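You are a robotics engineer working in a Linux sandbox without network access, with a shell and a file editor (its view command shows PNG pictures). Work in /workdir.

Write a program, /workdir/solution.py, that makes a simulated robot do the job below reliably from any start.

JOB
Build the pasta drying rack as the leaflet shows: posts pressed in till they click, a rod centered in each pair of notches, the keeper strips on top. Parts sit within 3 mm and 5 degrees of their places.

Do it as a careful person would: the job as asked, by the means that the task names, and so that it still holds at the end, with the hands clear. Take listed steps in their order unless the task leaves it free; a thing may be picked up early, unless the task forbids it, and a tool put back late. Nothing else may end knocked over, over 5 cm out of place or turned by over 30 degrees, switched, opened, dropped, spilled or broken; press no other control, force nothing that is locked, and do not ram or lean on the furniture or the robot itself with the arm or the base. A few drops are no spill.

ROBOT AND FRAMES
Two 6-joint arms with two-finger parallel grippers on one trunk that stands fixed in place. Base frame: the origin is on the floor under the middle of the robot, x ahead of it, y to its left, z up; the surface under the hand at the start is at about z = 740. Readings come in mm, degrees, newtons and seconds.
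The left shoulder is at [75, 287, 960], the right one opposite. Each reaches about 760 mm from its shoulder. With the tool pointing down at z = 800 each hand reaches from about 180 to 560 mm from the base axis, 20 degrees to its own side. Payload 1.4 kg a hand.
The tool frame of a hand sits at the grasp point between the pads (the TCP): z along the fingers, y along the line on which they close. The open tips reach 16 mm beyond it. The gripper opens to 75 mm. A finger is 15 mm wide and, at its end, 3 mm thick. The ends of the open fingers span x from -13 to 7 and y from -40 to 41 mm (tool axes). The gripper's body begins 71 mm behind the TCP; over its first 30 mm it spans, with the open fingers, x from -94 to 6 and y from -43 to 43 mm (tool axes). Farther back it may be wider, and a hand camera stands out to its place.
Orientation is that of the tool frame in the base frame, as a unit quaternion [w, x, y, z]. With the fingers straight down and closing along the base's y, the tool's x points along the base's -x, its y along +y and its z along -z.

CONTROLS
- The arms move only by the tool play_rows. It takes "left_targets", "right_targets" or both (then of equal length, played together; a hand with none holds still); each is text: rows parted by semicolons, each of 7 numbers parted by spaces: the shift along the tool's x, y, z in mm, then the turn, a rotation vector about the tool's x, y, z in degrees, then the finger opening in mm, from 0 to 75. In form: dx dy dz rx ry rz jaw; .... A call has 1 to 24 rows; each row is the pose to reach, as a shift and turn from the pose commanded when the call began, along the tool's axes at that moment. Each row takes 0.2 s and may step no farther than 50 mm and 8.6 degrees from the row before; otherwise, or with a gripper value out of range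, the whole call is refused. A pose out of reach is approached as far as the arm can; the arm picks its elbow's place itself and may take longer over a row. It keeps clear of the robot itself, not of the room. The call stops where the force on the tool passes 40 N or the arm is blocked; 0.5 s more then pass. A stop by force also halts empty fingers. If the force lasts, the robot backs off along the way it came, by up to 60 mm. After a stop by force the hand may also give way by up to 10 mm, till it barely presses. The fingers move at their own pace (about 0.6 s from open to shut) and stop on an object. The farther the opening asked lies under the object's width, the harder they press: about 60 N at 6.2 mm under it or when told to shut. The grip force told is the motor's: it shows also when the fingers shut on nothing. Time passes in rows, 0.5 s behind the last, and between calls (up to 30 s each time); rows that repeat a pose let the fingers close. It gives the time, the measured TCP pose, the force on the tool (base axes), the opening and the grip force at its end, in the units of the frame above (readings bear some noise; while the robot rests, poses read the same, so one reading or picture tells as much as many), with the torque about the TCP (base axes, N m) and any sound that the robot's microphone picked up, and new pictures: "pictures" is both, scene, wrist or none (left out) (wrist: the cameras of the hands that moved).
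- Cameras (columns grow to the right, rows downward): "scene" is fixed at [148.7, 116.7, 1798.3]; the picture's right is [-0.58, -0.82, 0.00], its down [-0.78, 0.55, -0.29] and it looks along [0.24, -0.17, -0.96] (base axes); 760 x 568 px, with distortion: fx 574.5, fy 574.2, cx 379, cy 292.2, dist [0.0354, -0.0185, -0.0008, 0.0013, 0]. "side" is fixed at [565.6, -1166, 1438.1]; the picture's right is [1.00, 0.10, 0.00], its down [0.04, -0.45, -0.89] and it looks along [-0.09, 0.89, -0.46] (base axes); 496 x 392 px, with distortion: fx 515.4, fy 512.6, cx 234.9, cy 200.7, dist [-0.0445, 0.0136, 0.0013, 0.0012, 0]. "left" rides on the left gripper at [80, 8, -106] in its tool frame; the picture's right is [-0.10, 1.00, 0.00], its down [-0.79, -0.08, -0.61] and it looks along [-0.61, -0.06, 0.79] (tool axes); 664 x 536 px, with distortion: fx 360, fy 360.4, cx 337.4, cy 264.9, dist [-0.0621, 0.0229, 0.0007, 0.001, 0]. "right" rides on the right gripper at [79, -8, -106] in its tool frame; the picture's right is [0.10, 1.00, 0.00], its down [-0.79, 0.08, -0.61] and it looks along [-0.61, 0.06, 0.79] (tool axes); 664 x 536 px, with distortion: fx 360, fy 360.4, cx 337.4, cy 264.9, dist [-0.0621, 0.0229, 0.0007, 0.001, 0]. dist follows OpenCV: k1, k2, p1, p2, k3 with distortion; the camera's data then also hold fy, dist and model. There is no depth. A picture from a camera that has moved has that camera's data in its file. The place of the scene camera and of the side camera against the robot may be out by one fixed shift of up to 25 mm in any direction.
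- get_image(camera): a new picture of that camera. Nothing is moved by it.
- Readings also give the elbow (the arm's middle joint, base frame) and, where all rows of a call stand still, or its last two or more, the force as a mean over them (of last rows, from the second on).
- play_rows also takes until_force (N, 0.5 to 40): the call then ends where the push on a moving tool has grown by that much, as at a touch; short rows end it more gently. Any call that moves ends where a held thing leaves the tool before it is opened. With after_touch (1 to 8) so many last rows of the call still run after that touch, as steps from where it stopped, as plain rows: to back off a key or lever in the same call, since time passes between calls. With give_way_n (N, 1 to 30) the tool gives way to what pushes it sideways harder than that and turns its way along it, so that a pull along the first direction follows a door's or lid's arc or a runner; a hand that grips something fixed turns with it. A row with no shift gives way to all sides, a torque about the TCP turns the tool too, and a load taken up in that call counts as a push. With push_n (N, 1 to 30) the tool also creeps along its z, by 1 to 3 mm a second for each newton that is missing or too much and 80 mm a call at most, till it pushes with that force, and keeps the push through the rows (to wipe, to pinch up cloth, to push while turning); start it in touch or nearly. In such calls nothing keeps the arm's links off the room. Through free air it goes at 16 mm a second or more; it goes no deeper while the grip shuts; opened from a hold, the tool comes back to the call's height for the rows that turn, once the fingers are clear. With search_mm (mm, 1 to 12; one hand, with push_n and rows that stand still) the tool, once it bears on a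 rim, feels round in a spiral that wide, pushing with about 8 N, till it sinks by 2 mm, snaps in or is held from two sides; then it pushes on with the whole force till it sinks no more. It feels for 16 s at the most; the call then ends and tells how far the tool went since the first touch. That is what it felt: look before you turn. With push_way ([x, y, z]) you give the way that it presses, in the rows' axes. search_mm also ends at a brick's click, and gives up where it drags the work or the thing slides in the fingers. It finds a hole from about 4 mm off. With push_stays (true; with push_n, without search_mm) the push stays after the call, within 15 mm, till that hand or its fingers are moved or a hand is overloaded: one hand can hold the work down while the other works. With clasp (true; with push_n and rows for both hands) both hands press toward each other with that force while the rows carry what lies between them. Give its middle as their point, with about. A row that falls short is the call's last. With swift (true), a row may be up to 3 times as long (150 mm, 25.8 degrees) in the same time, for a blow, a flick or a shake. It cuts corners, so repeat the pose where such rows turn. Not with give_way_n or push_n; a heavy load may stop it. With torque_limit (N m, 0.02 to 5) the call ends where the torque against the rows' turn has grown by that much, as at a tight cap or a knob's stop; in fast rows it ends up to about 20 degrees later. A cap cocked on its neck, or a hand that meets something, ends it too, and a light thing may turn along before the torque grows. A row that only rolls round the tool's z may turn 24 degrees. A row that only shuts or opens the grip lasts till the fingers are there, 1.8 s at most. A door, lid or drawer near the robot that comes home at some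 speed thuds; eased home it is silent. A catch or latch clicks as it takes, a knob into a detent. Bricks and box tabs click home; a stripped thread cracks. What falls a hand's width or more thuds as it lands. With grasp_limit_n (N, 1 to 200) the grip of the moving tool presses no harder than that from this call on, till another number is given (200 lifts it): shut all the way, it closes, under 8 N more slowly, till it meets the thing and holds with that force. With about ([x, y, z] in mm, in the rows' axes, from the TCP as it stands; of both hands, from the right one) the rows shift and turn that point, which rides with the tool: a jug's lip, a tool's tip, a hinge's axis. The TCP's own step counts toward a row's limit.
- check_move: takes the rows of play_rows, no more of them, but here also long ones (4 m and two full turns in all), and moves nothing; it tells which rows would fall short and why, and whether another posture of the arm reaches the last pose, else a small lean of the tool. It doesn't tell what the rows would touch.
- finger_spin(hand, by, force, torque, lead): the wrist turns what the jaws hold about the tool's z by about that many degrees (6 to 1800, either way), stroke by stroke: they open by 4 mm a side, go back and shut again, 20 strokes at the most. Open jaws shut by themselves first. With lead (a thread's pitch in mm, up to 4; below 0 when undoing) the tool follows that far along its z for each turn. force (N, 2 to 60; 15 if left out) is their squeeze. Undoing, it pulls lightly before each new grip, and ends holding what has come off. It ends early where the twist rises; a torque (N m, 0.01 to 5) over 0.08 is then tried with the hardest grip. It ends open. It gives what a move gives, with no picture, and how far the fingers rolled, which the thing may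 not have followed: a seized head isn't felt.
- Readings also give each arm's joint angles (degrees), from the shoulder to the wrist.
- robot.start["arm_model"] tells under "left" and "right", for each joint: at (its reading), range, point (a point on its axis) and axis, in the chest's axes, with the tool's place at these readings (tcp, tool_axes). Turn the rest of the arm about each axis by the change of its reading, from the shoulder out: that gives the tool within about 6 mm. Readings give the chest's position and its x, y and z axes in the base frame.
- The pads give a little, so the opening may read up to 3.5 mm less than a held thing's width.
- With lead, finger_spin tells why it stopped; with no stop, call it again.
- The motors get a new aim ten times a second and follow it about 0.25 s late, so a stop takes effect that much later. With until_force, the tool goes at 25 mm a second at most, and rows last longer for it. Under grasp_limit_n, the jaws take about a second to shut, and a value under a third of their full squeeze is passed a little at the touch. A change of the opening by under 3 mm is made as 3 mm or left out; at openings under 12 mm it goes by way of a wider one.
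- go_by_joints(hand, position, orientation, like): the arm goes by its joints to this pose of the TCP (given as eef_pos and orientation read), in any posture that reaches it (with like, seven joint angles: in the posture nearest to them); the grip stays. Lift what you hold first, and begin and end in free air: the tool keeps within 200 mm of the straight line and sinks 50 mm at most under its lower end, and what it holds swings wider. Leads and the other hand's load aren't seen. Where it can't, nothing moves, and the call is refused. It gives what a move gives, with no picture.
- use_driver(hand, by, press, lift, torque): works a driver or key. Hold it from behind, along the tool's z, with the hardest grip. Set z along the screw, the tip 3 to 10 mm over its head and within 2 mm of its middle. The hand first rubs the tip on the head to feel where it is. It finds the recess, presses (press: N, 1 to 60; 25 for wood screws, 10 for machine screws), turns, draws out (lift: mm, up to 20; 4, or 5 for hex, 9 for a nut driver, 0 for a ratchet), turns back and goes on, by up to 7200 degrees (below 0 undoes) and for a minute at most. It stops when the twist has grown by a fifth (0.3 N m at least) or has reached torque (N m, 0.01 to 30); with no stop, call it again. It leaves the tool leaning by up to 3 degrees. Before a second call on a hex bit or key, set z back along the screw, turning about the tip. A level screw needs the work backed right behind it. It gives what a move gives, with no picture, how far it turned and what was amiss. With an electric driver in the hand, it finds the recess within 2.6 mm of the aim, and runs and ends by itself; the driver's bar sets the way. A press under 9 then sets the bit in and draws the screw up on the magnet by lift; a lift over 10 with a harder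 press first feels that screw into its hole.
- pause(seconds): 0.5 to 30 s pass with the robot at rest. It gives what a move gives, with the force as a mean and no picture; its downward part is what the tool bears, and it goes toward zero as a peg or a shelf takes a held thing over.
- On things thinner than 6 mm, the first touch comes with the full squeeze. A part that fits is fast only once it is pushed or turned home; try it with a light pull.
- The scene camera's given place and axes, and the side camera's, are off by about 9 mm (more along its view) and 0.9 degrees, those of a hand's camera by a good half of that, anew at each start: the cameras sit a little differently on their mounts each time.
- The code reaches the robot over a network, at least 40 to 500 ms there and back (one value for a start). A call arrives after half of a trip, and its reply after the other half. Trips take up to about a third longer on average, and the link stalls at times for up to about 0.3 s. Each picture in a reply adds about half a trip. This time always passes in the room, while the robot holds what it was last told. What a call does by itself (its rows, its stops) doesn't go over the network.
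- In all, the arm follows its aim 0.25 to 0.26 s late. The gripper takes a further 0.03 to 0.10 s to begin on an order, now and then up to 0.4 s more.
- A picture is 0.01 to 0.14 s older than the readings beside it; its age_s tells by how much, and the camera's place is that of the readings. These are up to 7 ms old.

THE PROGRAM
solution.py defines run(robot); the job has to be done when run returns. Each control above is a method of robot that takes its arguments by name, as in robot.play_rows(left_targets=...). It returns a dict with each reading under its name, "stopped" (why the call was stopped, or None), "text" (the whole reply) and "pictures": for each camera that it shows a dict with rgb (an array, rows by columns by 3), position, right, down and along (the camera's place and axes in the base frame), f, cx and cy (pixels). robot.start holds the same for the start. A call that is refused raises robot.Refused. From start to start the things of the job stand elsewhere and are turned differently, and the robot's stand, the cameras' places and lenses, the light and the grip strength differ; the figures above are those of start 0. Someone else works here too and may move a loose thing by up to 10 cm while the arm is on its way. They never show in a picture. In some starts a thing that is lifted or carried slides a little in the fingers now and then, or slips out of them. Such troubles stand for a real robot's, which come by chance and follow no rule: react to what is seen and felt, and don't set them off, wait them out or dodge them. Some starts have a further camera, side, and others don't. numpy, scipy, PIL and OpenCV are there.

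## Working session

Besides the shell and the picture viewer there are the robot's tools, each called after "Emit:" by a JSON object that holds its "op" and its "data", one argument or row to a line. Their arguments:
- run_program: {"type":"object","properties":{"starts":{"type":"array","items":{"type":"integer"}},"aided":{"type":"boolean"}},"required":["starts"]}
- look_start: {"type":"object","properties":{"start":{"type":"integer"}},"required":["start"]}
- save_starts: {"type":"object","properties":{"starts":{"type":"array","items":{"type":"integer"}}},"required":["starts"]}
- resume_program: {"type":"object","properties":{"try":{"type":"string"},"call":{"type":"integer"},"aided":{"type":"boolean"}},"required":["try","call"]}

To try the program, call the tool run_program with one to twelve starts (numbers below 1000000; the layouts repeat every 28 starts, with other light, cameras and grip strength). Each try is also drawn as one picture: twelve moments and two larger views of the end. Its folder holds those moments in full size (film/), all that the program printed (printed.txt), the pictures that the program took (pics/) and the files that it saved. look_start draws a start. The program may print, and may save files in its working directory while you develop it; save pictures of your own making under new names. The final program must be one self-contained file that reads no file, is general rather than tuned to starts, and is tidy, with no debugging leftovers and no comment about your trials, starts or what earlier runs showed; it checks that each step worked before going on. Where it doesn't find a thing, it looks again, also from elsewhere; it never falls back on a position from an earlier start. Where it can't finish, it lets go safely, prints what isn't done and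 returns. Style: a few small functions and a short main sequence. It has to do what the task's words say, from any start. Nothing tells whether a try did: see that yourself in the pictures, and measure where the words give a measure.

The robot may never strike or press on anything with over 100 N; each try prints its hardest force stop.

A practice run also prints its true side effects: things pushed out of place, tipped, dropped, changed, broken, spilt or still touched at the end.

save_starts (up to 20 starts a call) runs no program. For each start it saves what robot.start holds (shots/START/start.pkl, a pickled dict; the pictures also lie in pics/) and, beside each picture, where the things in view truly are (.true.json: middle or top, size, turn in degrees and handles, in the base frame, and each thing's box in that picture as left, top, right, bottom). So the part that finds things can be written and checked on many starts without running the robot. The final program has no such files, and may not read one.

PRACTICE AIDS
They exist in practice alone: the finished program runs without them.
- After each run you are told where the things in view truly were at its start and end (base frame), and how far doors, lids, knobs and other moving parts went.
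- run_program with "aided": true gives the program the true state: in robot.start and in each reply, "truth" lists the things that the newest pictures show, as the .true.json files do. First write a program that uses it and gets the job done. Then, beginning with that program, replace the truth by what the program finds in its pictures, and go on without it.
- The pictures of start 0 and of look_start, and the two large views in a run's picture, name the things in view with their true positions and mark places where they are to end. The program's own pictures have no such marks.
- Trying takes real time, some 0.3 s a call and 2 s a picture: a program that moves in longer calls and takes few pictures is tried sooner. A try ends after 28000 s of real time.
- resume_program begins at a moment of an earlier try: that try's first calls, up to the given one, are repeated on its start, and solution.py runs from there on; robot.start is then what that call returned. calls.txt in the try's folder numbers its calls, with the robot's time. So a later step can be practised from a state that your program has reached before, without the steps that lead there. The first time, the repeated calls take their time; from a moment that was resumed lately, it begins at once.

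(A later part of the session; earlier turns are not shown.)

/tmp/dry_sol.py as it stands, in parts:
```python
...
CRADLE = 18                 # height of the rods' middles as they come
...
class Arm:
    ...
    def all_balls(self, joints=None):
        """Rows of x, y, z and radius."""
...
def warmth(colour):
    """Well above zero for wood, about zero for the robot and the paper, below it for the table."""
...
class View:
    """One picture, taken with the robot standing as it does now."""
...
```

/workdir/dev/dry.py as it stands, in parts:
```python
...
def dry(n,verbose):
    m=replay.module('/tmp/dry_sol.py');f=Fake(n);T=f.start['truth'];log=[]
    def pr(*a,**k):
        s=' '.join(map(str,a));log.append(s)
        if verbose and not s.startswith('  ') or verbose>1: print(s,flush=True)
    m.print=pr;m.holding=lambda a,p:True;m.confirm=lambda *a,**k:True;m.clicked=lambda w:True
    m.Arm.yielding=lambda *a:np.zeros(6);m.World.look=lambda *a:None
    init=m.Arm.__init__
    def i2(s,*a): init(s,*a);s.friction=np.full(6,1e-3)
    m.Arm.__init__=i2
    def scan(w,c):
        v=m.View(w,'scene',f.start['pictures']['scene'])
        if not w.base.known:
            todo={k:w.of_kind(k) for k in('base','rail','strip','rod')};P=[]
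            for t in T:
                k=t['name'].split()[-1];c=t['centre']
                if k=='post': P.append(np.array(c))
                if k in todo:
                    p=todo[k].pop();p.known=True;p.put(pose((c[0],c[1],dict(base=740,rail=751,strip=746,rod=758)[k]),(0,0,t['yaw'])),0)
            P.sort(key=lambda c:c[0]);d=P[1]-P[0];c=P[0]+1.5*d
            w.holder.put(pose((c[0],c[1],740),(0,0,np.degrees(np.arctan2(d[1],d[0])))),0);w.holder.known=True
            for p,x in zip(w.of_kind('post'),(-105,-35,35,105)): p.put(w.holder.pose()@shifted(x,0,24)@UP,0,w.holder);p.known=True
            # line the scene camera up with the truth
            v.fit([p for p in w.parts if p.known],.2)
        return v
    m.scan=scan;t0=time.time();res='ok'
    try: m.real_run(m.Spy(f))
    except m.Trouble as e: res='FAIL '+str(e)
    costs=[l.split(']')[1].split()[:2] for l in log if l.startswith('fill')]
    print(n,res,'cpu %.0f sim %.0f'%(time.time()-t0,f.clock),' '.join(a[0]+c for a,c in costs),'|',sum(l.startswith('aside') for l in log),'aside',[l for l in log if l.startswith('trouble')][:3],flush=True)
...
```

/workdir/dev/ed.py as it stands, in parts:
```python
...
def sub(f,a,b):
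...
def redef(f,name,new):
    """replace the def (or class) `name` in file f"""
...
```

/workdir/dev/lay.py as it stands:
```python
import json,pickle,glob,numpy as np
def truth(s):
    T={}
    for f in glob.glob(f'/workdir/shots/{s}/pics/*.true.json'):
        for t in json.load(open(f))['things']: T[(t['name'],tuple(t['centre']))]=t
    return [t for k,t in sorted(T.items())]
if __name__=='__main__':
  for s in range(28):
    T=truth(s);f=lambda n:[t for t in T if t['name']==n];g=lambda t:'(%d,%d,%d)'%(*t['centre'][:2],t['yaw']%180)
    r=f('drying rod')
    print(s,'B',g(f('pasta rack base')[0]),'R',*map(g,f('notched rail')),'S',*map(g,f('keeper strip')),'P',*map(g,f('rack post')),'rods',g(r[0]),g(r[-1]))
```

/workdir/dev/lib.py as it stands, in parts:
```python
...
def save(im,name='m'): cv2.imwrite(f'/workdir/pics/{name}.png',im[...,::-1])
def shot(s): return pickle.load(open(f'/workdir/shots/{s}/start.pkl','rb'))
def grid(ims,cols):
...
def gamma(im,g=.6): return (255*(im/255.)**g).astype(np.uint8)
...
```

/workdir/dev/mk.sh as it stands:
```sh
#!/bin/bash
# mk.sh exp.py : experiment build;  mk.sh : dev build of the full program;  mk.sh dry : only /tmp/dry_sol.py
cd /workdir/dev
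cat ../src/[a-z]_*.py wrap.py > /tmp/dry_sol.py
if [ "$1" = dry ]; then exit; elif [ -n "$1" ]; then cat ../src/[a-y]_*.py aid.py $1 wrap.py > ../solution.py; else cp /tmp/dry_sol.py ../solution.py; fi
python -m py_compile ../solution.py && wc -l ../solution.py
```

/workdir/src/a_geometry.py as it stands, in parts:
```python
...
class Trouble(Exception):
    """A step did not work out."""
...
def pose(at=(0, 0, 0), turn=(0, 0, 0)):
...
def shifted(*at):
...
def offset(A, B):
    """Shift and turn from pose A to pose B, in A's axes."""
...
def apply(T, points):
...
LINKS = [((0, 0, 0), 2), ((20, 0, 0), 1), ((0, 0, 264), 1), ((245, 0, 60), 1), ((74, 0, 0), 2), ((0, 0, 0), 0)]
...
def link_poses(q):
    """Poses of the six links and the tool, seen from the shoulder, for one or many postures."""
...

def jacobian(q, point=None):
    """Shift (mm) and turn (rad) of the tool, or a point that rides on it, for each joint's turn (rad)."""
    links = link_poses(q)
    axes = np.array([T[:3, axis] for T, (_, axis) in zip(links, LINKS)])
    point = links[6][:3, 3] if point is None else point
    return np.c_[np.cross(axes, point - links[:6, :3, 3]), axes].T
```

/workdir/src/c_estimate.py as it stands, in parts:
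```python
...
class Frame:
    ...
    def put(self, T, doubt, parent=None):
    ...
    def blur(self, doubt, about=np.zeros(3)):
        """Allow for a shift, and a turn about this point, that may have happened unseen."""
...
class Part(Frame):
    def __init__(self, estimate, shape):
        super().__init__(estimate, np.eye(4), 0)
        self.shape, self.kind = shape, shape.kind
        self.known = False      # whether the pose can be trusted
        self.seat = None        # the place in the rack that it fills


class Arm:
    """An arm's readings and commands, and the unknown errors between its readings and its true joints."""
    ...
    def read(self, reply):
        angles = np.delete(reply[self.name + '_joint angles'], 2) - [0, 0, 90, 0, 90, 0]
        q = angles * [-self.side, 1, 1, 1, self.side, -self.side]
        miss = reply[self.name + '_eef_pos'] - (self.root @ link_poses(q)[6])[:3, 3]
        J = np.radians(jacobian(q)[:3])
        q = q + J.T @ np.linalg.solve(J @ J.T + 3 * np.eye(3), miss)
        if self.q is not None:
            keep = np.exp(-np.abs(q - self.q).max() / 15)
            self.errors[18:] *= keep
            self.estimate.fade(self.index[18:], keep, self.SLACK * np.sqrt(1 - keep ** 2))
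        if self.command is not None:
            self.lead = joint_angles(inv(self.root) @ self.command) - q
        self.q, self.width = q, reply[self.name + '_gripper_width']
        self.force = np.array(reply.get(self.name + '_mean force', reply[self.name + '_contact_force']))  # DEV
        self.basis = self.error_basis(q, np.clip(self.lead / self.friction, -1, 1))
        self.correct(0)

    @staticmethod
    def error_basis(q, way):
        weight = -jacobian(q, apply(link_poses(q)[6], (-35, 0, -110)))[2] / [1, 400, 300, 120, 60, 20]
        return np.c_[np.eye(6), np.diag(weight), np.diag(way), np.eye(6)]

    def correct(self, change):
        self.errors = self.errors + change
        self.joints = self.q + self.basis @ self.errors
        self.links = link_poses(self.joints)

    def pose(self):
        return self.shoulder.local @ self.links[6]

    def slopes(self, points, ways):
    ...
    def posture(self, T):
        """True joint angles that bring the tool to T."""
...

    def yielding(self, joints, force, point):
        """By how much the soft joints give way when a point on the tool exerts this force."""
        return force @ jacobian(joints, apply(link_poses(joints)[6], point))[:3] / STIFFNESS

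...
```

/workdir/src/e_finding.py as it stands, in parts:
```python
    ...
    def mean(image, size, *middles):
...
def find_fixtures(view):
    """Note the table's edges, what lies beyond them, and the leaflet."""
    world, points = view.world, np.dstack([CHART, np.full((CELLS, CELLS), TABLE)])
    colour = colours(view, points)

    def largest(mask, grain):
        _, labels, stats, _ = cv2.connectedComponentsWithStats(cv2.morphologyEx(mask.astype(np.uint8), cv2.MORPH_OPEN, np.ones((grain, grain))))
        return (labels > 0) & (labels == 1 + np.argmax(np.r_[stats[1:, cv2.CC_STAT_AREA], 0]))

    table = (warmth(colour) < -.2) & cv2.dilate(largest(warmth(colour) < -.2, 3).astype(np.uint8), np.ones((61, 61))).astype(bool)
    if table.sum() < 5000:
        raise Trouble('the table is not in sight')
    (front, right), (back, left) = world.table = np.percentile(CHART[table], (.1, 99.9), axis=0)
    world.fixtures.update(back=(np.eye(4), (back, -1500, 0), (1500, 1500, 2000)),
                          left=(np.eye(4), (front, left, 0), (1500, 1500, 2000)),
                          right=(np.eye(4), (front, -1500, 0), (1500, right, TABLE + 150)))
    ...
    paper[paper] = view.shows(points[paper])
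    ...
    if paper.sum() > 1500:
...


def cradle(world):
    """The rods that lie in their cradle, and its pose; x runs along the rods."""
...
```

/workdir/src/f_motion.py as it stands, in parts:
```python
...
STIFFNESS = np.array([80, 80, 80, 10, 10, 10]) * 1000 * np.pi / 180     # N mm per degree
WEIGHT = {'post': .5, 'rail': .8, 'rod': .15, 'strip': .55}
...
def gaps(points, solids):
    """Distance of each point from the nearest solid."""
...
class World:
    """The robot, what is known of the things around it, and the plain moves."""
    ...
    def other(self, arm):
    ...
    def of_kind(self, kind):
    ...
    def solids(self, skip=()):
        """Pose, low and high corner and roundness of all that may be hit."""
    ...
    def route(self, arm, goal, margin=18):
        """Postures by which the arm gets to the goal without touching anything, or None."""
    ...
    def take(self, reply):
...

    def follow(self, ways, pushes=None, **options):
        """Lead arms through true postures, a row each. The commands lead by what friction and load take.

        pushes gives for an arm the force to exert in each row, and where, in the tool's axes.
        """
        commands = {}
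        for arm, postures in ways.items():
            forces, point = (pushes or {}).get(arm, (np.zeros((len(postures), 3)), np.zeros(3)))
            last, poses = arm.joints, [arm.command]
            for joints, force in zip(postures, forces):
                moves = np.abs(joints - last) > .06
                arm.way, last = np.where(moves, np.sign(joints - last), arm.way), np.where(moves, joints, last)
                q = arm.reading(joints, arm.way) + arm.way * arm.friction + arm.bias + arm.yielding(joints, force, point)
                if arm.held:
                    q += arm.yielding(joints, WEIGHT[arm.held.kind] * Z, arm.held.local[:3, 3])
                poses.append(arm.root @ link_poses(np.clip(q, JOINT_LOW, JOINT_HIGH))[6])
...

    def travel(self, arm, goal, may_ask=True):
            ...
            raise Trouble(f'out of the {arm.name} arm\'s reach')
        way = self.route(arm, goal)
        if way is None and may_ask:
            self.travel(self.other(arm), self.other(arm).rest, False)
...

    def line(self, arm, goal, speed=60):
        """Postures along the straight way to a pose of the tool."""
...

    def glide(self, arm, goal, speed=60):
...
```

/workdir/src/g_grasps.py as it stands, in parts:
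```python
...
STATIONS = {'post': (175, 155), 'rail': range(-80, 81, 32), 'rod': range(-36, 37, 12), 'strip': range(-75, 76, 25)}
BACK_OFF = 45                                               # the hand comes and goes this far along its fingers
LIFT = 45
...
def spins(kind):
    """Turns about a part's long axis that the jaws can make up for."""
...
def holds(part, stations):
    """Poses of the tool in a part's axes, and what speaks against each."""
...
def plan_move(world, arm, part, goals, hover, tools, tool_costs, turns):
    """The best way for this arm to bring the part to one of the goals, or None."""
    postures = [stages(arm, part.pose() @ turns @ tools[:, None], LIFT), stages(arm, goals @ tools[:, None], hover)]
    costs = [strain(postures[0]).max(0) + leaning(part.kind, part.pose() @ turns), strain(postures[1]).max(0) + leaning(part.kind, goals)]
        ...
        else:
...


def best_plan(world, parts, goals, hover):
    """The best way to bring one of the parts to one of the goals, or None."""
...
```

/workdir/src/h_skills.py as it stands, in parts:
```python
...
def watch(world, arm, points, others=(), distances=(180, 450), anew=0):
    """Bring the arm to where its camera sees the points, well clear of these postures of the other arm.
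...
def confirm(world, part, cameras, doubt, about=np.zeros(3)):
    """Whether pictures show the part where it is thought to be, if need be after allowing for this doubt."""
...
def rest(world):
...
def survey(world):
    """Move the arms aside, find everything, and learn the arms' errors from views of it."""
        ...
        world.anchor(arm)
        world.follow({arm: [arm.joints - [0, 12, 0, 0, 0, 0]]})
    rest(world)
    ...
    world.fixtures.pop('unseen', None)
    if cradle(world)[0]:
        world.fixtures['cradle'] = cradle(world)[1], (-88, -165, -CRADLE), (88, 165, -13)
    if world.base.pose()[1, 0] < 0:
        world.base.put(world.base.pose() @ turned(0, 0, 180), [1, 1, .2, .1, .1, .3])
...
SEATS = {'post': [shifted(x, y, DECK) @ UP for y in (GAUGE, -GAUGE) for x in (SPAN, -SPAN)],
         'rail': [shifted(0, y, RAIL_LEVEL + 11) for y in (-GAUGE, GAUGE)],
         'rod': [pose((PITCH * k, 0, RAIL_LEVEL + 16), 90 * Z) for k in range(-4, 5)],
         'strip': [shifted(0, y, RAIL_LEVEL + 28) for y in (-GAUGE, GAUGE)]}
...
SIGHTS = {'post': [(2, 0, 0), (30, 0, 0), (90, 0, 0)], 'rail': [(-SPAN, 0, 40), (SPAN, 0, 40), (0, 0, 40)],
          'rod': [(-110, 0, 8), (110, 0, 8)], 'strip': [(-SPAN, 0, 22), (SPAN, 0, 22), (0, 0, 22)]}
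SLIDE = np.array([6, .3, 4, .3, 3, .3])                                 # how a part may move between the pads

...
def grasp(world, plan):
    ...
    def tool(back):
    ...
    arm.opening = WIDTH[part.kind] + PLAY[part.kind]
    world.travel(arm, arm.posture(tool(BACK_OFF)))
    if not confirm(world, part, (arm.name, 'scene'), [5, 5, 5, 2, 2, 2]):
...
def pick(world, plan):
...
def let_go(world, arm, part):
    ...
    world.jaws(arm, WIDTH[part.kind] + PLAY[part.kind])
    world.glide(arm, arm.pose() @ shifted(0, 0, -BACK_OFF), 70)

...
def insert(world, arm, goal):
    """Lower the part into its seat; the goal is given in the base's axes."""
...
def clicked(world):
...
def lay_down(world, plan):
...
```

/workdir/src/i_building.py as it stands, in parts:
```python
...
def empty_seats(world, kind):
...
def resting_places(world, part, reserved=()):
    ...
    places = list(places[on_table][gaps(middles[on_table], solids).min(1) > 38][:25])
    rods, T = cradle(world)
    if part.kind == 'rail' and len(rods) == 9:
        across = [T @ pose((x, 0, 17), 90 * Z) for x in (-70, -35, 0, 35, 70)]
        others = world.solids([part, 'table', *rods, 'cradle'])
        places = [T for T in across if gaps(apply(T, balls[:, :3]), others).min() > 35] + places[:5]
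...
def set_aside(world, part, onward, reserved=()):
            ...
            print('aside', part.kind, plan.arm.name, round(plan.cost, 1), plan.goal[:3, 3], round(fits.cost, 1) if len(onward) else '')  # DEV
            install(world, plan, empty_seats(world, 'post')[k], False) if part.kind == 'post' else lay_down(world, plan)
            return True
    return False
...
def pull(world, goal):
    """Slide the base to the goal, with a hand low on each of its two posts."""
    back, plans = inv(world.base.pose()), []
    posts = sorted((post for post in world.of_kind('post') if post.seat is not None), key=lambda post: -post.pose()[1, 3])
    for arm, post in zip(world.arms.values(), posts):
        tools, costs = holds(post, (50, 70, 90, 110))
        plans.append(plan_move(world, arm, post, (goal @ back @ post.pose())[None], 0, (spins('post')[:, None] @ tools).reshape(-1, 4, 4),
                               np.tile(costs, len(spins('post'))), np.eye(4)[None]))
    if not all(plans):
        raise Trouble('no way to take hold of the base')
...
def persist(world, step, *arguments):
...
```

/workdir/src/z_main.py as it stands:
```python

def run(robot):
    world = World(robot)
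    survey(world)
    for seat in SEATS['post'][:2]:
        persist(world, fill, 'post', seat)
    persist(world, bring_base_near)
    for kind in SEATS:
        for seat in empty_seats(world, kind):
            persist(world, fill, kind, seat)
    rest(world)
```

```bash
cd /workdir/dev; cat > a.py <<'E'
from ed import *
redef('src/a_geometry.py','jacobian','''
def jacobian(q, point=(0, 0, 0)):
    """How far a point, given in the tool's axes, goes for each joint's turn (mm per rad)."""
    links = link_poses(q)
    point = (links[6] @ [*point, 1])[..., :3]
    return np.stack([np.cross(T[..., :3, axis], point - T[..., :3, 3]) for T, (_, axis) in zip(links, LINKS)], -1)
''')
sub('src/c_estimate.py','np.radians(jacobian(q)[:3])','np.radians(jacobian(q))')
sub('src/c_estimate.py','jacobian(q, apply(link_poses(q)[6], (-35, 0, -110)))[2]','jacobian(q, (-35, 0, -110))[2]')
redef('src/c_estimate.py','yielding','''
    @staticmethod
    def yielding(joints, force, point=(0, 0, 0)):
        """By how much the soft joints give way when a point on the tool bears down with this force."""
        return -force * jacobian(joints, point)[..., 2, :] / STIFFNESS
''')
sub('src/f_motion.py','''    def follow(self, ways, pushes=None, **options):
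        """Lead arms through true postures, a row each. The commands lead by what friction and load take.

        pushes gives for an arm the force to exert in each row, and where, in the tool's axes.
        """
        commands = {}
        for arm, postures in ways.items():
            forces, point = (pushes or {}).get(arm, (np.zeros((len(postures), 3)), np.zeros(3)))
            last, poses = arm.joints, [arm.command]
            for joints, force in zip(postures, forces):''','''    def follow(self, ways, forces=0, **options):
        """Lead arms through true postures, a row each, bearing down with these forces.

        The commands lead by what friction and load take.
        """
        commands = {}
        for arm, postures in ways.items():
            last, poses = arm.joints, [arm.command]
            for joints, force in zip(postures, np.broadcast_to(forces, len(postures))):''')
sub('src/f_motion.py','arm.yielding(joints, force, point)','arm.yielding(joints, force)')
sub('src/f_motion.py','q += arm.yielding(joints, WEIGHT[arm.held.kind] * Z, arm.held.local[:3, 3])','q -= arm.yielding(joints, WEIGHT[arm.held.kind], arm.held.local[:3, 3])')
sub('src/f_motion.py','''        way = self.route(arm, goal)
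        if way is None and may_ask:''','''        self.unhook(arm)
        way = self.route(arm, goal)
        if way is None and may_ask:''')
sub('src/f_motion.py','''    def line(self, arm, goal, speed=60):''','''    def unhook(self, arm):
        """Lift what the arm holds till it is clear of whatever it rests in."""
        for _ in range(5):
            if not arm.held:
                return
            balls = arm.held.shape.balls()
            if (gaps(apply(arm.held.pose(), balls[:, :3]), self.solids([arm.held])) - balls[:, 3]).min() > 4:
                return
            self.glide(arm, shifted(0, 0, 18) @ arm.pose())
        raise Trouble(f'a {arm.held.kind} does not come free')

    def line(self, arm, goal, speed=60):''')
sub('src/c_estimate.py','''        self.seat = None        # the place in the rack that it fills
''','''        self.seat = None        # the place in the rack that it fills
        self.clicked = False
''')
sub('src/g_grasps.py','''def best_plan(''','''def plan_grip(world, arm, post, stations, goal, pressing=False):
    """The best way for this arm to take hold of a post that stands in the base, and go with it to the goal."""
    tools, costs = holds(post, stations)
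    tools, costs = (spins('post')[:, None] @ tools).reshape(-1, 4, 4), np.tile(costs, len(spins('post')))
    if pressing:
        costs = costs + np.nan_to_num(400 / utmost(arm.posture(post.pose() @ tools)))
    return plan_move(world, arm, post, goal[None], 0, tools, costs, np.eye(4)[None])


def utmost(postures):
    """The hardest push downward before a joint trails its command so far that the arm counts as blocked."""
    return 8.6 / np.abs(Arm.yielding(postures, 1)).max(-1)


def best_plan(''')
redef('src/h_skills.py','press','''
def press(world, post):
    """Take the post from above and press it in, harder and harder, till it clicks."""
    plans = [plan_grip(world, arm, post, STATIONS['post'], post.pose(), True) for arm in world.arms.values()]
    if not any(plans):
        raise Trouble('no way to press a post')
    plan = min(filter(None, plans), key=lambda plan: plan.cost)
    arm = plan.arm
    watch(world, world.other(arm), apply(post.pose(), SIGHTS['post']), plan.postures)
    grasp(world, plan)
    world.heard, posture = '', arm.joints
    print('press', arm.name, round(plan.cost, 1), utmost(posture), plan.hold[:3, 2])  # DEV
    try:
        for force in np.linspace(0, min(32, utmost(posture)), 6)[1:]:
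            world.follow({arm: [posture] * 3}, [force - 3, force, force])
            print('  press', force, arm.force, clicked(world), (arm.pose() - arm.shoulder.local @ link_poses(posture)[6])[:3, 3])  # DEV
            if clicked(world):
                break
        world.follow({arm: [posture] * 3}, [force / 2, 0, 0])
    finally:
        post.clicked = clicked(world)
        post.blur([2, 0, 0, 0, 1, 1])
        let_go(world, arm, post)
    confirm(world, post, (world.other(arm).name, arm.name, 'scene'), [3, 1, 1, 0, 1, 1])
    print('  pressed', offset(world.base.pose() @ post.seat, post.pose()))  # DEV
    if not post.clicked:
        raise Trouble('a post does not click')
''')
redef('src/h_skills.py','install','''
def install(world, plan, seat):
    """Carry the part to its seat, with the other hand looking on, and see that it sits."""
    arm, part, eye = plan.arm, plan.part, world.other(plan.arm)
    goal = inv(world.base.pose()) @ plan.goal
    watch(world, eye, apply(world.base.pose() @ seat, SIGHTS[part.kind]), plan.postures)
    if not arm.held:
        pick(world, plan)
    insert(world, arm, goal)
    along = offset(world.base.pose() @ goal, part.pose())[0] * (part.kind in ('post', 'rod'))
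    part.put(world.base.pose() @ goal @ shifted(along, 0, 0), LOOSENESS[part.kind], world.base)
    let_go(world, arm, part)
    part.known = confirm(world, part, (eye.name, arm.name, 'scene'), [5, 5, 5, 0, 3, 3])
    miss = offset(world.base.pose() @ goal, part.pose())
    print('  sits', miss)  # DEV
    if not part.known or (np.abs(miss) > TOLERANCE[part.kind]).any():
        raise Trouble(f'a {part.kind} does not sit right')
    part.seat = seat
''')
sub('src/h_skills.py','''SLIDE = np.array''','''LOOSENESS = {'post': (1.5, .2, .2, 0, 1, 1), 'rail': (.5, .5, .5, .5, .1, .1), 'rod': (2, .4, .4, 0, .2, .2),
             'strip': (.5, .5, .5, .5, .1, .1)}
TOLERANCE = {'post': (6, 2, 2, 180, 4, 4), 'rail': (2.5, 2.5, 2, 4, .8, 1), 'rod': (1.8, 2, 2, 180, 2, 2),
             'strip': (2.5, 2.5, 2, 4, .8, 1)}
SLIDE = np.array''')
sub('src/i_building.py','''            install(world, plan, empty_seats(world, 'post')[k], False) if part.kind == 'post' else lay_down(world, plan)
''','''            install(world, plan, empty_seats(world, 'post')[k]) if part.kind == 'post' else lay_down(world, plan)
            part.seat = None
''')
sub('src/i_building.py','''    back, plans = inv(world.base.pose()), []
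    posts = sorted((post for post in world.of_kind('post') if post.seat is not None), key=lambda post: -post.pose()[1, 3])
    for arm, post in zip(world.arms.values(), posts):
        tools, costs = holds(post, (50, 70, 90, 110))
        plans.append(plan_move(world, arm, post, (goal @ back @ post.pose())[None], 0, (spins('post')[:, None] @ tools).reshape(-1, 4, 4),
                               np.tile(costs, len(spins('post'))), np.eye(4)[None]))
''','''    posts = sorted((post for post in world.of_kind('post') if post.seat is not None), key=lambda post: -post.pose()[1, 3])
    plans = [plan_grip(world, arm, post, (50, 70, 90, 110), goal @ post.local) for arm, post in zip(world.arms.values(), posts)]
''')
open('/workdir/src/z_main.py','w').write('''

def run(robot):
    world = World(robot)
    survey(world)
    for seat in SEATS['post'][:2]:
        persist(world, fill, 'post', seat)
    persist(world, bring_base_near)
    for kind in SEATS:
        for seat in empty_seats(world, kind):
            persist(world, fill, kind, seat)
        for post in world.of_kind('post'):
            if not post.clicked:
                persist(world, press, post)
    rest(world)
''')
sub('dev/dry.py','m.Arm.yielding=lambda *a:np.zeros(6);','y=m.Arm.yielding;m.Arm.yielding=staticmethod(lambda j,f,p=(0,0,0):y(j,f,p)*(np.isscalar(f) and type(f) is int));')
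E
python a.py; export OMP_NUM_THREADS=1 OPENBLAS_NUM_THREADS=1; ./mk.sh; python dry.py 8 -v | cut -c1-200
```

```text
1571 ../solution.py
fill post [160.  62.] right 3.3 [175.   0.   0.] [-0.5   0.   -0.87] t 59.80000000000001
fill post [-160.   62.] right 0.9 [175.   0.   0.] [-0.91  0.   -0.42] t 93.60000000000004
berth [457.  60.] [350.  60.] 80.00000012309042 90.00000012309042 2.7370417070479958 21.111931253541613 [ 191. -538.  884.  656.]
aside rail left 0.3 [389.87 314.83 775.  ] 2.2
aside rail left 0.3 [382.56 384.44 775.  ] 2.1
pull [(np.float64(4.0), array([50.,  0.,  0.]), array([-0.57,  0.  , -0.82])), (np.float64(3.5), array([50.,  0.,  0.]), array([-0.57,  0.77, -0.28]))]
pulled [0. 0. 0. 0. 0. 0.]
fill post [160. -62.] right 3.0 [175.   0.   0.] [-0.57  0.   -0.82] t 245.00000000000003
fill post [-160.  -62.] right 0.9 [175.   0.   0.] [-0.91  0.   -0.42] t 290.99999999999994
press right 10.7 42.142630945029694 [-0.94  0.17 -0.3 ]
press right 14.1 31.20134806815722 [-0.94  0.   -0.34]
press left 12.4 35.21670826022229 [-0.94 -0.34 -0.06]
trouble: no free way for the left arm
trouble: no free way for the left arm
press left 10.5 48.47205757261425 [-0.98 -0.17  0.  ]
fill rail [  0. -62.] left 3.8 [8.28 0.   9.2 ] [ 0.64  0.   -0.77] t 442.7999999999998
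trouble: no free way for the left arm
fill rail [  0. -62.] left 3.8 [8.28 0.   9.2 ] [ 0.64  0.   -0.77] t 450.9999999999998
trouble: no free way for the left arm
fill rail [  0. -62.] left 3.8 [8.28 0.   9.2 ] [ 0.64  0.   -0.77] t 458.9999999999998
trouble: no free way for the left arm
fill rail [  0. -62.] left 3.8 [8.28 0.   9.2 ] [ 0.64  0.   -0.77] t 466.5999999999998
trouble: no free way for the left arm
fill rail [  0. -62.] left 3.8 [8.28 0.   9.2 ] [ 0.64  0.   -0.77] t 474.5999999999998
trouble: no free way for the left arm
8 FAIL no free way for the left arm cpu 97 sim 483 r3.3 r0.9 r3.0 r0.9 l3.8 l3.8 l3.8 l3.8 l3.8 | 2 aside ['trouble: no free way for the left arm', 'trouble: no free way for the left arm', 'trouble: n
```

```bash
cd /workdir/dev; cat > why.py <<'E'
import numpy as np
from scipy.spatial.distance import cdist
def why(m,w,arm,q):
    out={}
    for n,b in w.fixtures.items(): out[n]=[(*b,False)]
    for k,p in enumerate(w.parts):
        if p.known and p is not arm.held: out[p.kind+str(k)]=[s for s in w.solids() if np.allclose(s[0],p.pose())]
    mid,r=arm.balls(q,max(arm.width,arm.opening));mid=mid[0]
    if arm.held:
        b=arm.held.shape.balls();T=arm.shoulder.local@m.link_poses(q)[6]@np.linalg.inv(arm.pose())@arm.held.pose()
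        mid,r=np.r_[mid,m.apply(T,b[:,:3])],np.r_[r,b[:,3]]
    res={}
    for n,s in out.items(): g=m.gaps(mid,s)-r;res[n]=(g.min(),g.argmin())
    g=m.gaps(mid,m.BODY)-r;res['body']=(g.min()-12,g.argmin())
    o=w.other(arm).all_balls();g=(cdist(mid,o[:,:3])-r[:,None]-o[:,3]).min(1);res['other']=(g.min()-25,g.argmin())
    g=(cdist(mid[m.FIRST_OF_HAND+2:],mid[:m.FIRST_OF_WRIST])-r[m.FIRST_OF_HAND+2:,None]-r[:m.FIRST_OF_WRIST]).min(1);res['own']=(g.min()-10,g.argmin())
    return ' '.join(f'{n}:{v:.0f}({i})' for n,(v,i) in sorted(res.items(),key=lambda t:t[1][0])[:3])
def patch(m):
    route=m.World.route
    def r2(w,arm,goal,*a,**k):
        way=route(w,arm,goal,*a,**k)
        if way is None:
            import traceback
            print('   NOROUTE',arm.name,[f.name for f in traceback.extract_stack()[-5:-1]],arm.joints.round(),why(m,w,arm,arm.joints),'->',np.round(goal),why(m,w,arm,goal),flush=True)
        return way
    m.World.route=r2
E
python - <<'E'
from ed import *
sub('dev/dry.py','    m.print=pr;','    import why;why.patch(m)\n    m.print=pr;')
E
export OMP_NUM_THREADS=1 OPENBLAS_NUM_THREADS=1; (timeout 200 python dry.py 8 | cut -c1-300 | head -5) & (timeout 200 python dry.py 1 10 13 | cut -c1-300); wait
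```

```text
   NOROUTE left ['run', 'survey', 'watch', 'travel'] [ 40. -35.  15.  60.  -0.   0.] left:-39(13) body:20(0) own:49(0) -> [-45.   9.  28.  36.  27. -51.] left:32(4) body:41(0) own:46(0)
   NOROUTE left ['run', 'survey', 'watch', 'travel'] [ 40. -35.  15.  60.  -0.   0.] left:-39(13) body:20(0) own:49(0) -> [-45.   9.  28.  36.  27. -51.] left:32(4) body:41(0) own:46(0)
1 FAIL no free way for the left arm cpu 10 sim 13  | 0 aside []
   NOROUTE right ['run', 'survey', 'rest', 'travel'] [-16.  14.   4.  59.   0. -17.] unseen:-12(66) body:39(0) own:49(0) -> [-40. -35.  15.  60.   0.   0.] body:20(0) own:49(0) unseen:110(47)
   NOROUTE right ['run', 'survey', 'rest', 'travel'] [-16.  14.   4.  59.   0. -17.] unseen:-12(66) body:39(0) own:49(0) -> [-40. -35.  15.  60.   0.   0.] body:20(0) own:49(0) unseen:110(47)
10 FAIL no free way for the right arm cpu 5 sim 9  | 0 aside []
   NOROUTE right ['run', 'survey', 'rest', 'travel'] [-16.  14.   4.  59.  -0. -17.] unseen:-12(66) body:39(0) own:49(0) -> [-40. -35.  15.  60.   0.   0.] body:20(0) own:49(0) unseen:110(47)
   NOROUTE right ['run', 'survey', 'rest', 'travel'] [-16.  14.   4.  59.  -0. -17.] unseen:-12(66) body:39(0) own:49(0) -> [-40. -35.  15.  60.   0.   0.] body:20(0) own:49(0) unseen:110(47)
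13 FAIL no free way for the right arm cpu 6 sim 9  | 0 aside []
   NOROUTE left ['persist', 'press', 'grasp', 'travel'] [-12.   7.   6.  57.  -3.   7.] post4:13(60) body:42(0) own:49(0) -> [-19.  -8.  20.  68.  -0.   1.] post5:13(91) body:42(0) own:49(0)
   NOROUTE left ['persist', 'press', 'grasp', 'travel'] [-12.   7.   6.  57.  -3.   7.] post4:13(60) body:42(0) own:49(0) -> [-19.  -8.  20.  68.  -0.   1.] post5:13(91) body:42(0) own:49(0)
   NOROUTE left ['persist', 'press', 'grasp', 'travel'] [-12.   7.   6.  57.  -3.   7.] post4:13(60) other:35(83) body:42(0) -> [-19.  -8.  20.  68.  -0.   1.] post5:13(91) body:42(0) own:49(0)
   NOROUTE left ['persist', 'press', 'grasp', 'travel'] [-12.   7.   6.  57.  -3.   7.] post4:13(60) body:42(0) own:49(0) -> [-19.  -8.  20.  68.  -0.   1.] post5:13(91) body:42(0) own:49(0)
   NOROUTE left ['install', 'pick', 'grasp', 'travel'] [-19.  -8.  20.  68.  -0.   1.] post5:12(55) body:42(0) own:49(0) -> [ 18.   2.  61. -13.  -8.   9.] rail8:20(47) body:37(45) rail6:41(83)
```

```bash
cd /workdir/dev; cat > a.py <<'E'
from lib import *
ims=[]
for s in (1,11,16,17,18,13):
    S=shot(s);ims.append(gamma(S['pictures']['scene']['rgb'],.8))
save(cv2.resize(grid(ims,3),None,fx=.75,fy=.75,interpolation=cv2.INTER_AREA))
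E
python a.py; python lay.py | cut -c1-250 | head -32
```

```text
0 B (441,-9,85) R (219,4,91) (291,-6,88) S (420,-237,0) (526,-304,2) P (308,-410,84) (378,-417,84) rods (288,343,87) (568,327,87)
1 B (443,60,91) R (241,37,90) (315,38,91) S (399,-185,178) (477,-275,173) P (266,-367,85) (336,-373,85) rods (233,422,95) (512,448,95)
2 B (516,125,97) R (312,130,88) (366,84,88) S (466,-129,1) (470,-177,179) P (352,-261,72) (419,-282,72) rods (306,511,82) (583,470,82)
3 B (543,66,96) R (342,84,88) (399,37,90) S (503,-180,1) (566,-272,177) P (482,-352,80) (551,-364,80) rods (340,423,88) (620,415,88)
4 B (483,80,94) R (277,62,88) (342,61,87) S (438,-262,178) (548,-179,0) P (330,-338,85) (400,-345,85) rods (324,402,103) (597,467,103)
5 B (463,-3,95) R (222,45,89) (291,1,92) S (400,-227,179) (403,-474,24) P (290,-315,88) (360,-318,88) rods (251,361,84) (529,330,84)
6 B (433,82,87) R (231,82,86) (289,107,88) S (385,-150,2) (476,-201,2) P (341,-339,82) (410,-349,82) rods (291,416,98) (568,456,98)
7 B (506,119,107) R (289,130,90) (338,90,92) S (463,-185,176) (463,-125,0) P (387,-291,81) (456,-302,81) rods (289,479,87) (568,463,87)
8 B (457,60,80) R (236,57,92) (295,53,92) S (405,-237,179) (424,-184,3) P (365,-313,70) (431,-337,70) rods (244,370,96) (522,399,96)
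9 B (434,105,81) R (233,159,84) (292,150,90) S (408,-170,0) (432,-132,0) P (424,-332,109) (490,-308,109) rods (287,475,84) (565,444,84)
10 B (454,179,95) R (263,214,89) (315,186,87) S (415,-140,177) (415,-71,173) P (325,-265,94) (395,-260,94) rods (234,527,91) (514,532,91)
11 B (504,105,89) R (291,205,95) (371,99,87) S (470,-114,0) (483,-199,175) P (344,-302,94) (414,-297,94) rods (411,477,90) (691,477,90)
12 B (471,-25,93) R (278,-60,88) (334,-65,89) S (455,-347,0) (565,-274,1) P (361,-417,76) (429,-433,76) rods (300,276,99) (576,322,99)
13 B (376,157,87) R (173,183,89) (246,160,90) S (406,-77,176) (415,-134,2) P (325,-257,97) (394,-249,97) rods (225,531,79) (500,477,79)
14 B (463,167,97) R (240,186,93) (299,149,88) S (219,-193,93) (436,-79,7) P (361,-225,103) (429,-209,103) rods (288,494,92) (568,506,92)
15 B (449,25,83) R (227,29,87) (289,6,93) S (388,-206,1) (404,-259,1) P (375,-387,93) (445,-383,93) rods (281,369,87) (560,354,87)
16 B (418,155,79) R (206,218,91) (265,143,88) S (371,-76,177) (389,-144,178) P (269,-250,98) (339,-239,99) rods (298,467,116) (551,588,116)
17 B (367,14,88) R (177,22,94) (242,-16,92) S (387,-289,179) (439,-237,1) P (283,-374,94) (353,-370,94) rods (206,376,83) (484,340,83)
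18 B (616,-8,89) R (331,-25,86) (407,-3,88) S (480,-56,85) (497,-282,174) P (349,-387,78) (417,-401,78) rods (351,385,73) (619,302,73)
19 B (526,-47,85) R (266,56,91) (323,-66,86) S (462,-285,179) (497,-330,2) P (373,-466,95) (443,-459,95) rods (325,360,83) (603,327,83)
20 B (467,36,89) R (253,-29,98) (321,66,91) S (441,-280,0) (563,-227,178) P (302,-415,105) (369,-396,105) rods (334,413,82) (611,373,82)
21 B (525,-24,90) R (292,-56,88) (361,-67,83) S (477,-280,1) (519,-330,2) P (311,-416,61) (372,-451,61) rods (344,276,115) (599,392,115)
22 B (479,139,90) R (291,100,83) (356,108,91) S (449,-183,4) (483,-124,177) P (448,-260,84) (517,-267,84) rods (282,482,92) (562,490,92)
23 B (461,134,90) R (235,163,88) (297,167,90) S (426,-74,0) (597,-283,176) P (400,-203,100) (469,-190,100) rods (248,479,88) (528,470,88)
24 B (463,156,99) R (236,180,92) (293,164,92) S (401,-114,179) (439,-71,0) P (386,-223,72) (453,-244,72) rods (305,484,90) (585,483,90)
25 B (462,159,97) R (227,267,90) (281,216,89) S (422,-332,171) (440,-81,0) P (433,-223,97) (502,-214,97) rods (321,538,87) (600,522,87)
26 B (498,52,94) R (286,60,87) (350,94,93) S (499,-178,175) (573,-410,3) P (299,-269,75) (367,-287,75) rods (309,481,75) (579,408,75)
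27 B (481,24,88) R (302,28,89) (350,53,89) S (457,-281,3) (495,-232,0) P (428,-443,111) (493,-417,111) rods (312,360,89) (592,355,89)
```

View /workdir/pics/m.png

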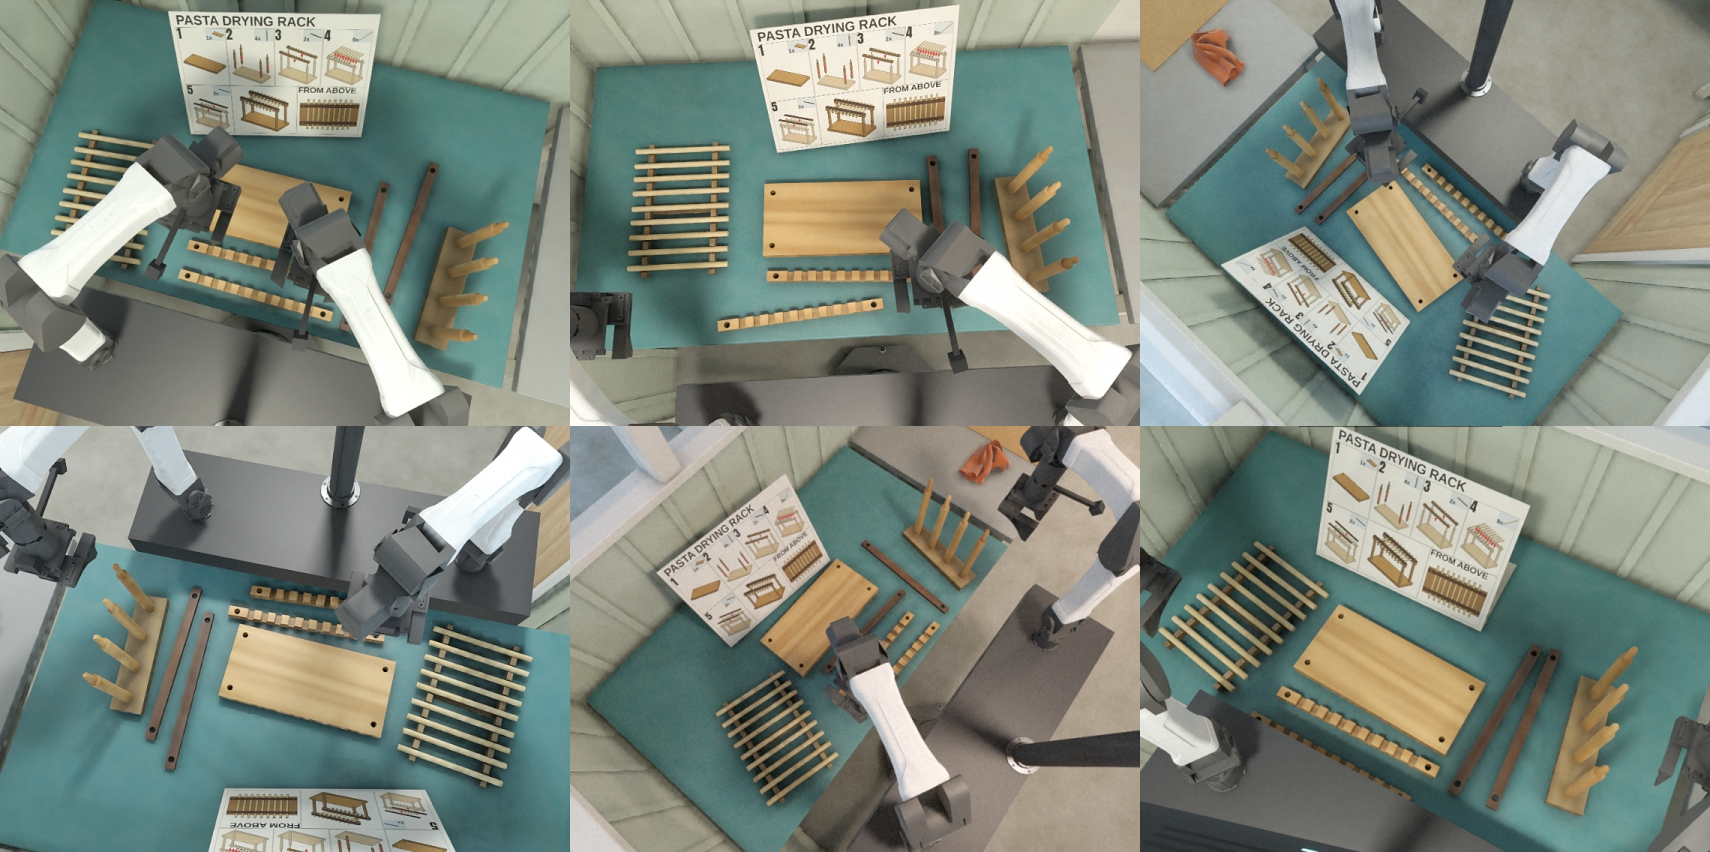

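```bash
cd /workdir/dev; cat > a.py <<'E'
from ed import *
sub('src/g_grasps.py','BACK_OFF = 45                                               # the hand comes and goes this far along its fingers',
 "BACK_OFF = {'post': 75, 'rail': 45, 'rod': 45, 'strip': 45}  # the hand comes and goes this far along its fingers")
redef('src/g_grasps.py','stages','''
def stages(arm, tools, back, rise):
    """Postures at these poses of the tool, backed off from them by half and in full, and raised."""
    return arm.posture(np.array([tools, tools @ shifted(0, 0, -back / 2), tools @ shifted(0, 0, -back), shifted(0, 0, rise) @ tools]))
''')
sub('src/g_grasps.py','    postures = [stages(arm, part.pose() @ turns @ tools[:, None], LIFT), stages(arm, goals @ tools[:, None], hover)]',
 '''    back = BACK_OFF[part.kind]
    postures = [stages(arm, part.pose() @ turns @ tools[:, None], back, LIFT), stages(arm, goals @ tools[:, None], back, hover)]''')
sub('src/h_skills.py','tool(BACK_OFF)','tool(BACK_OFF[part.kind])')
sub('src/h_skills.py','shifted(0, 0, -BACK_OFF), 70)','shifted(0, 0, -BACK_OFF[part.kind]), 70)')
sub('src/h_skills.py','[0, 12, 0, 0, 0, 0]','[0, 22, 0, 0, 0, 0]')
sub('src/h_skills.py','''    if cradle(world)[0]:
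        world.fixtures['cradle'] = cradle(world)[1], (-88, -165, -CRADLE), (88, 165, -13)
''','''    rods, T = cradle(world)
    for x in (-75, 75) if rods else ():
        world.fixtures['batten', x] = T, (x - 12, -165, -CRADLE), (x + 12, 165, -4)
''')
sub('src/i_building.py',"[part, 'table', *rods, 'cradle']","[part, 'table', *rods, ('batten', -75), ('batten', 75)]")
sub('src/e_finding.py','''    table = (warmth(colour) < -.2) & cv2.dilate(largest(warmth(colour) < -.2, 3).astype(np.uint8), np.ones((61, 61))).astype(bool)
    if table.sum() < 5000:
        raise Trouble('the table is not in sight')
''','''    table = largest(warmth(colour) < -.2, 3)
    if table.sum() < 5000:
        raise Trouble('the table is not in sight')
    table = (warmth(colour) < -.2) & (colour.mean(2) < 1.4 * np.median(colour[table].mean(1)))
    table = cv2.morphologyEx(table.astype(np.uint8), cv2.MORPH_OPEN, np.ones((5, 5))) > 0
''')
E
python a.py; export OMP_NUM_THREADS=1 OPENBLAS_NUM_THREADS=1; ./mk.sh; ls ../shots | tr '\n' ' '; cat > a.py <<'E'
from lib import *
import types
for s in sorted(map(int,os.listdir('/workdir/shots'))):
    w=World(types.SimpleNamespace(start=shot(s)));v=View(w,'scene',w.robot.start['pictures']['scene']);find_fixtures(v)
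    print(s,w.table.ravel().round(),np.diff(w.table,axis=0).round(),end=' | ' if s%2==0 else '\n')
E
python a.py
```

```text
1574 ../solution.py
0 1 10 11 12 13 14 15 16 17 18 19 2 20 21 22 23 24 25 26 27 3 4 5 6 7 8 9 0 [ 194. -586.  893.  614.] [[ 699. 1200.]] | 1 [ 182. -538.  893.  665.] [[ 711. 1203.]]
2 [ 263. -481.  962.  704.] [[ 699. 1185.]] | 3 [ 269. -511.  974.  689.] [[ 705. 1200.]]
4 [ 236. -535.  935.  659.] [[ 699. 1194.]] | 5 [ 191. -604.  896.  602.] [[ 705. 1206.]]
6 [ 170. -541.  863.  656.] [[ 693. 1197.]] | 7 [ 224. -466.  917.  719.] [[ 693. 1185.]]
8 [ 167. -568.  857.  617.] [[ 690. 1185.]] | 9 [ 215. -496.  908.  686.] [[ 693. 1182.]]
10 [ 149. -436.  815.  764.] [[ 666. 1200.]] | 11 [ 260. -475.  941.  698.] [[ 681. 1173.]]
12 [ 260. -643.  920.  569.] [[ 660. 1212.]] | 13 [ 143. -421.  788.  752.] [[ 645. 1173.]]
14 [ 185. -442.  887.  761.] [[ 702. 1203.]] | 15 [ 236. -565.  938.  614.] [[ 702. 1179.]]
16 [ 167. -439.  866.  767.] [[ 699. 1206.]] | 17 [ 137. -547.  824.  623.] [[ 687. 1170.]]
18 [ 275. -577.  968.  617.] [[ 693. 1194.]] | 19 [ 254. -652.  950.  548.] [[ 696. 1200.]]
20 [ 200. -598.  893.  581.] [[ 693. 1179.]] | 21 [ 233. -613.  929.  578.] [[ 696. 1191.]]
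22 [ 203. -484.  893.  713.] [[ 690. 1197.]] | 23 [ 176. -439.  863.  743.] [[ 687. 1182.]]
24 [ 200. -439.  908.  758.] [[ 708. 1197.]] | 25 [ 194. -418.  878.  755.] [[ 684. 1173.]]
26 [ 233. -511.  935.  680.] [[ 702. 1191.]] | 27 [ 224. -556.  908.  620.] [[ 684. 1176.]]
```

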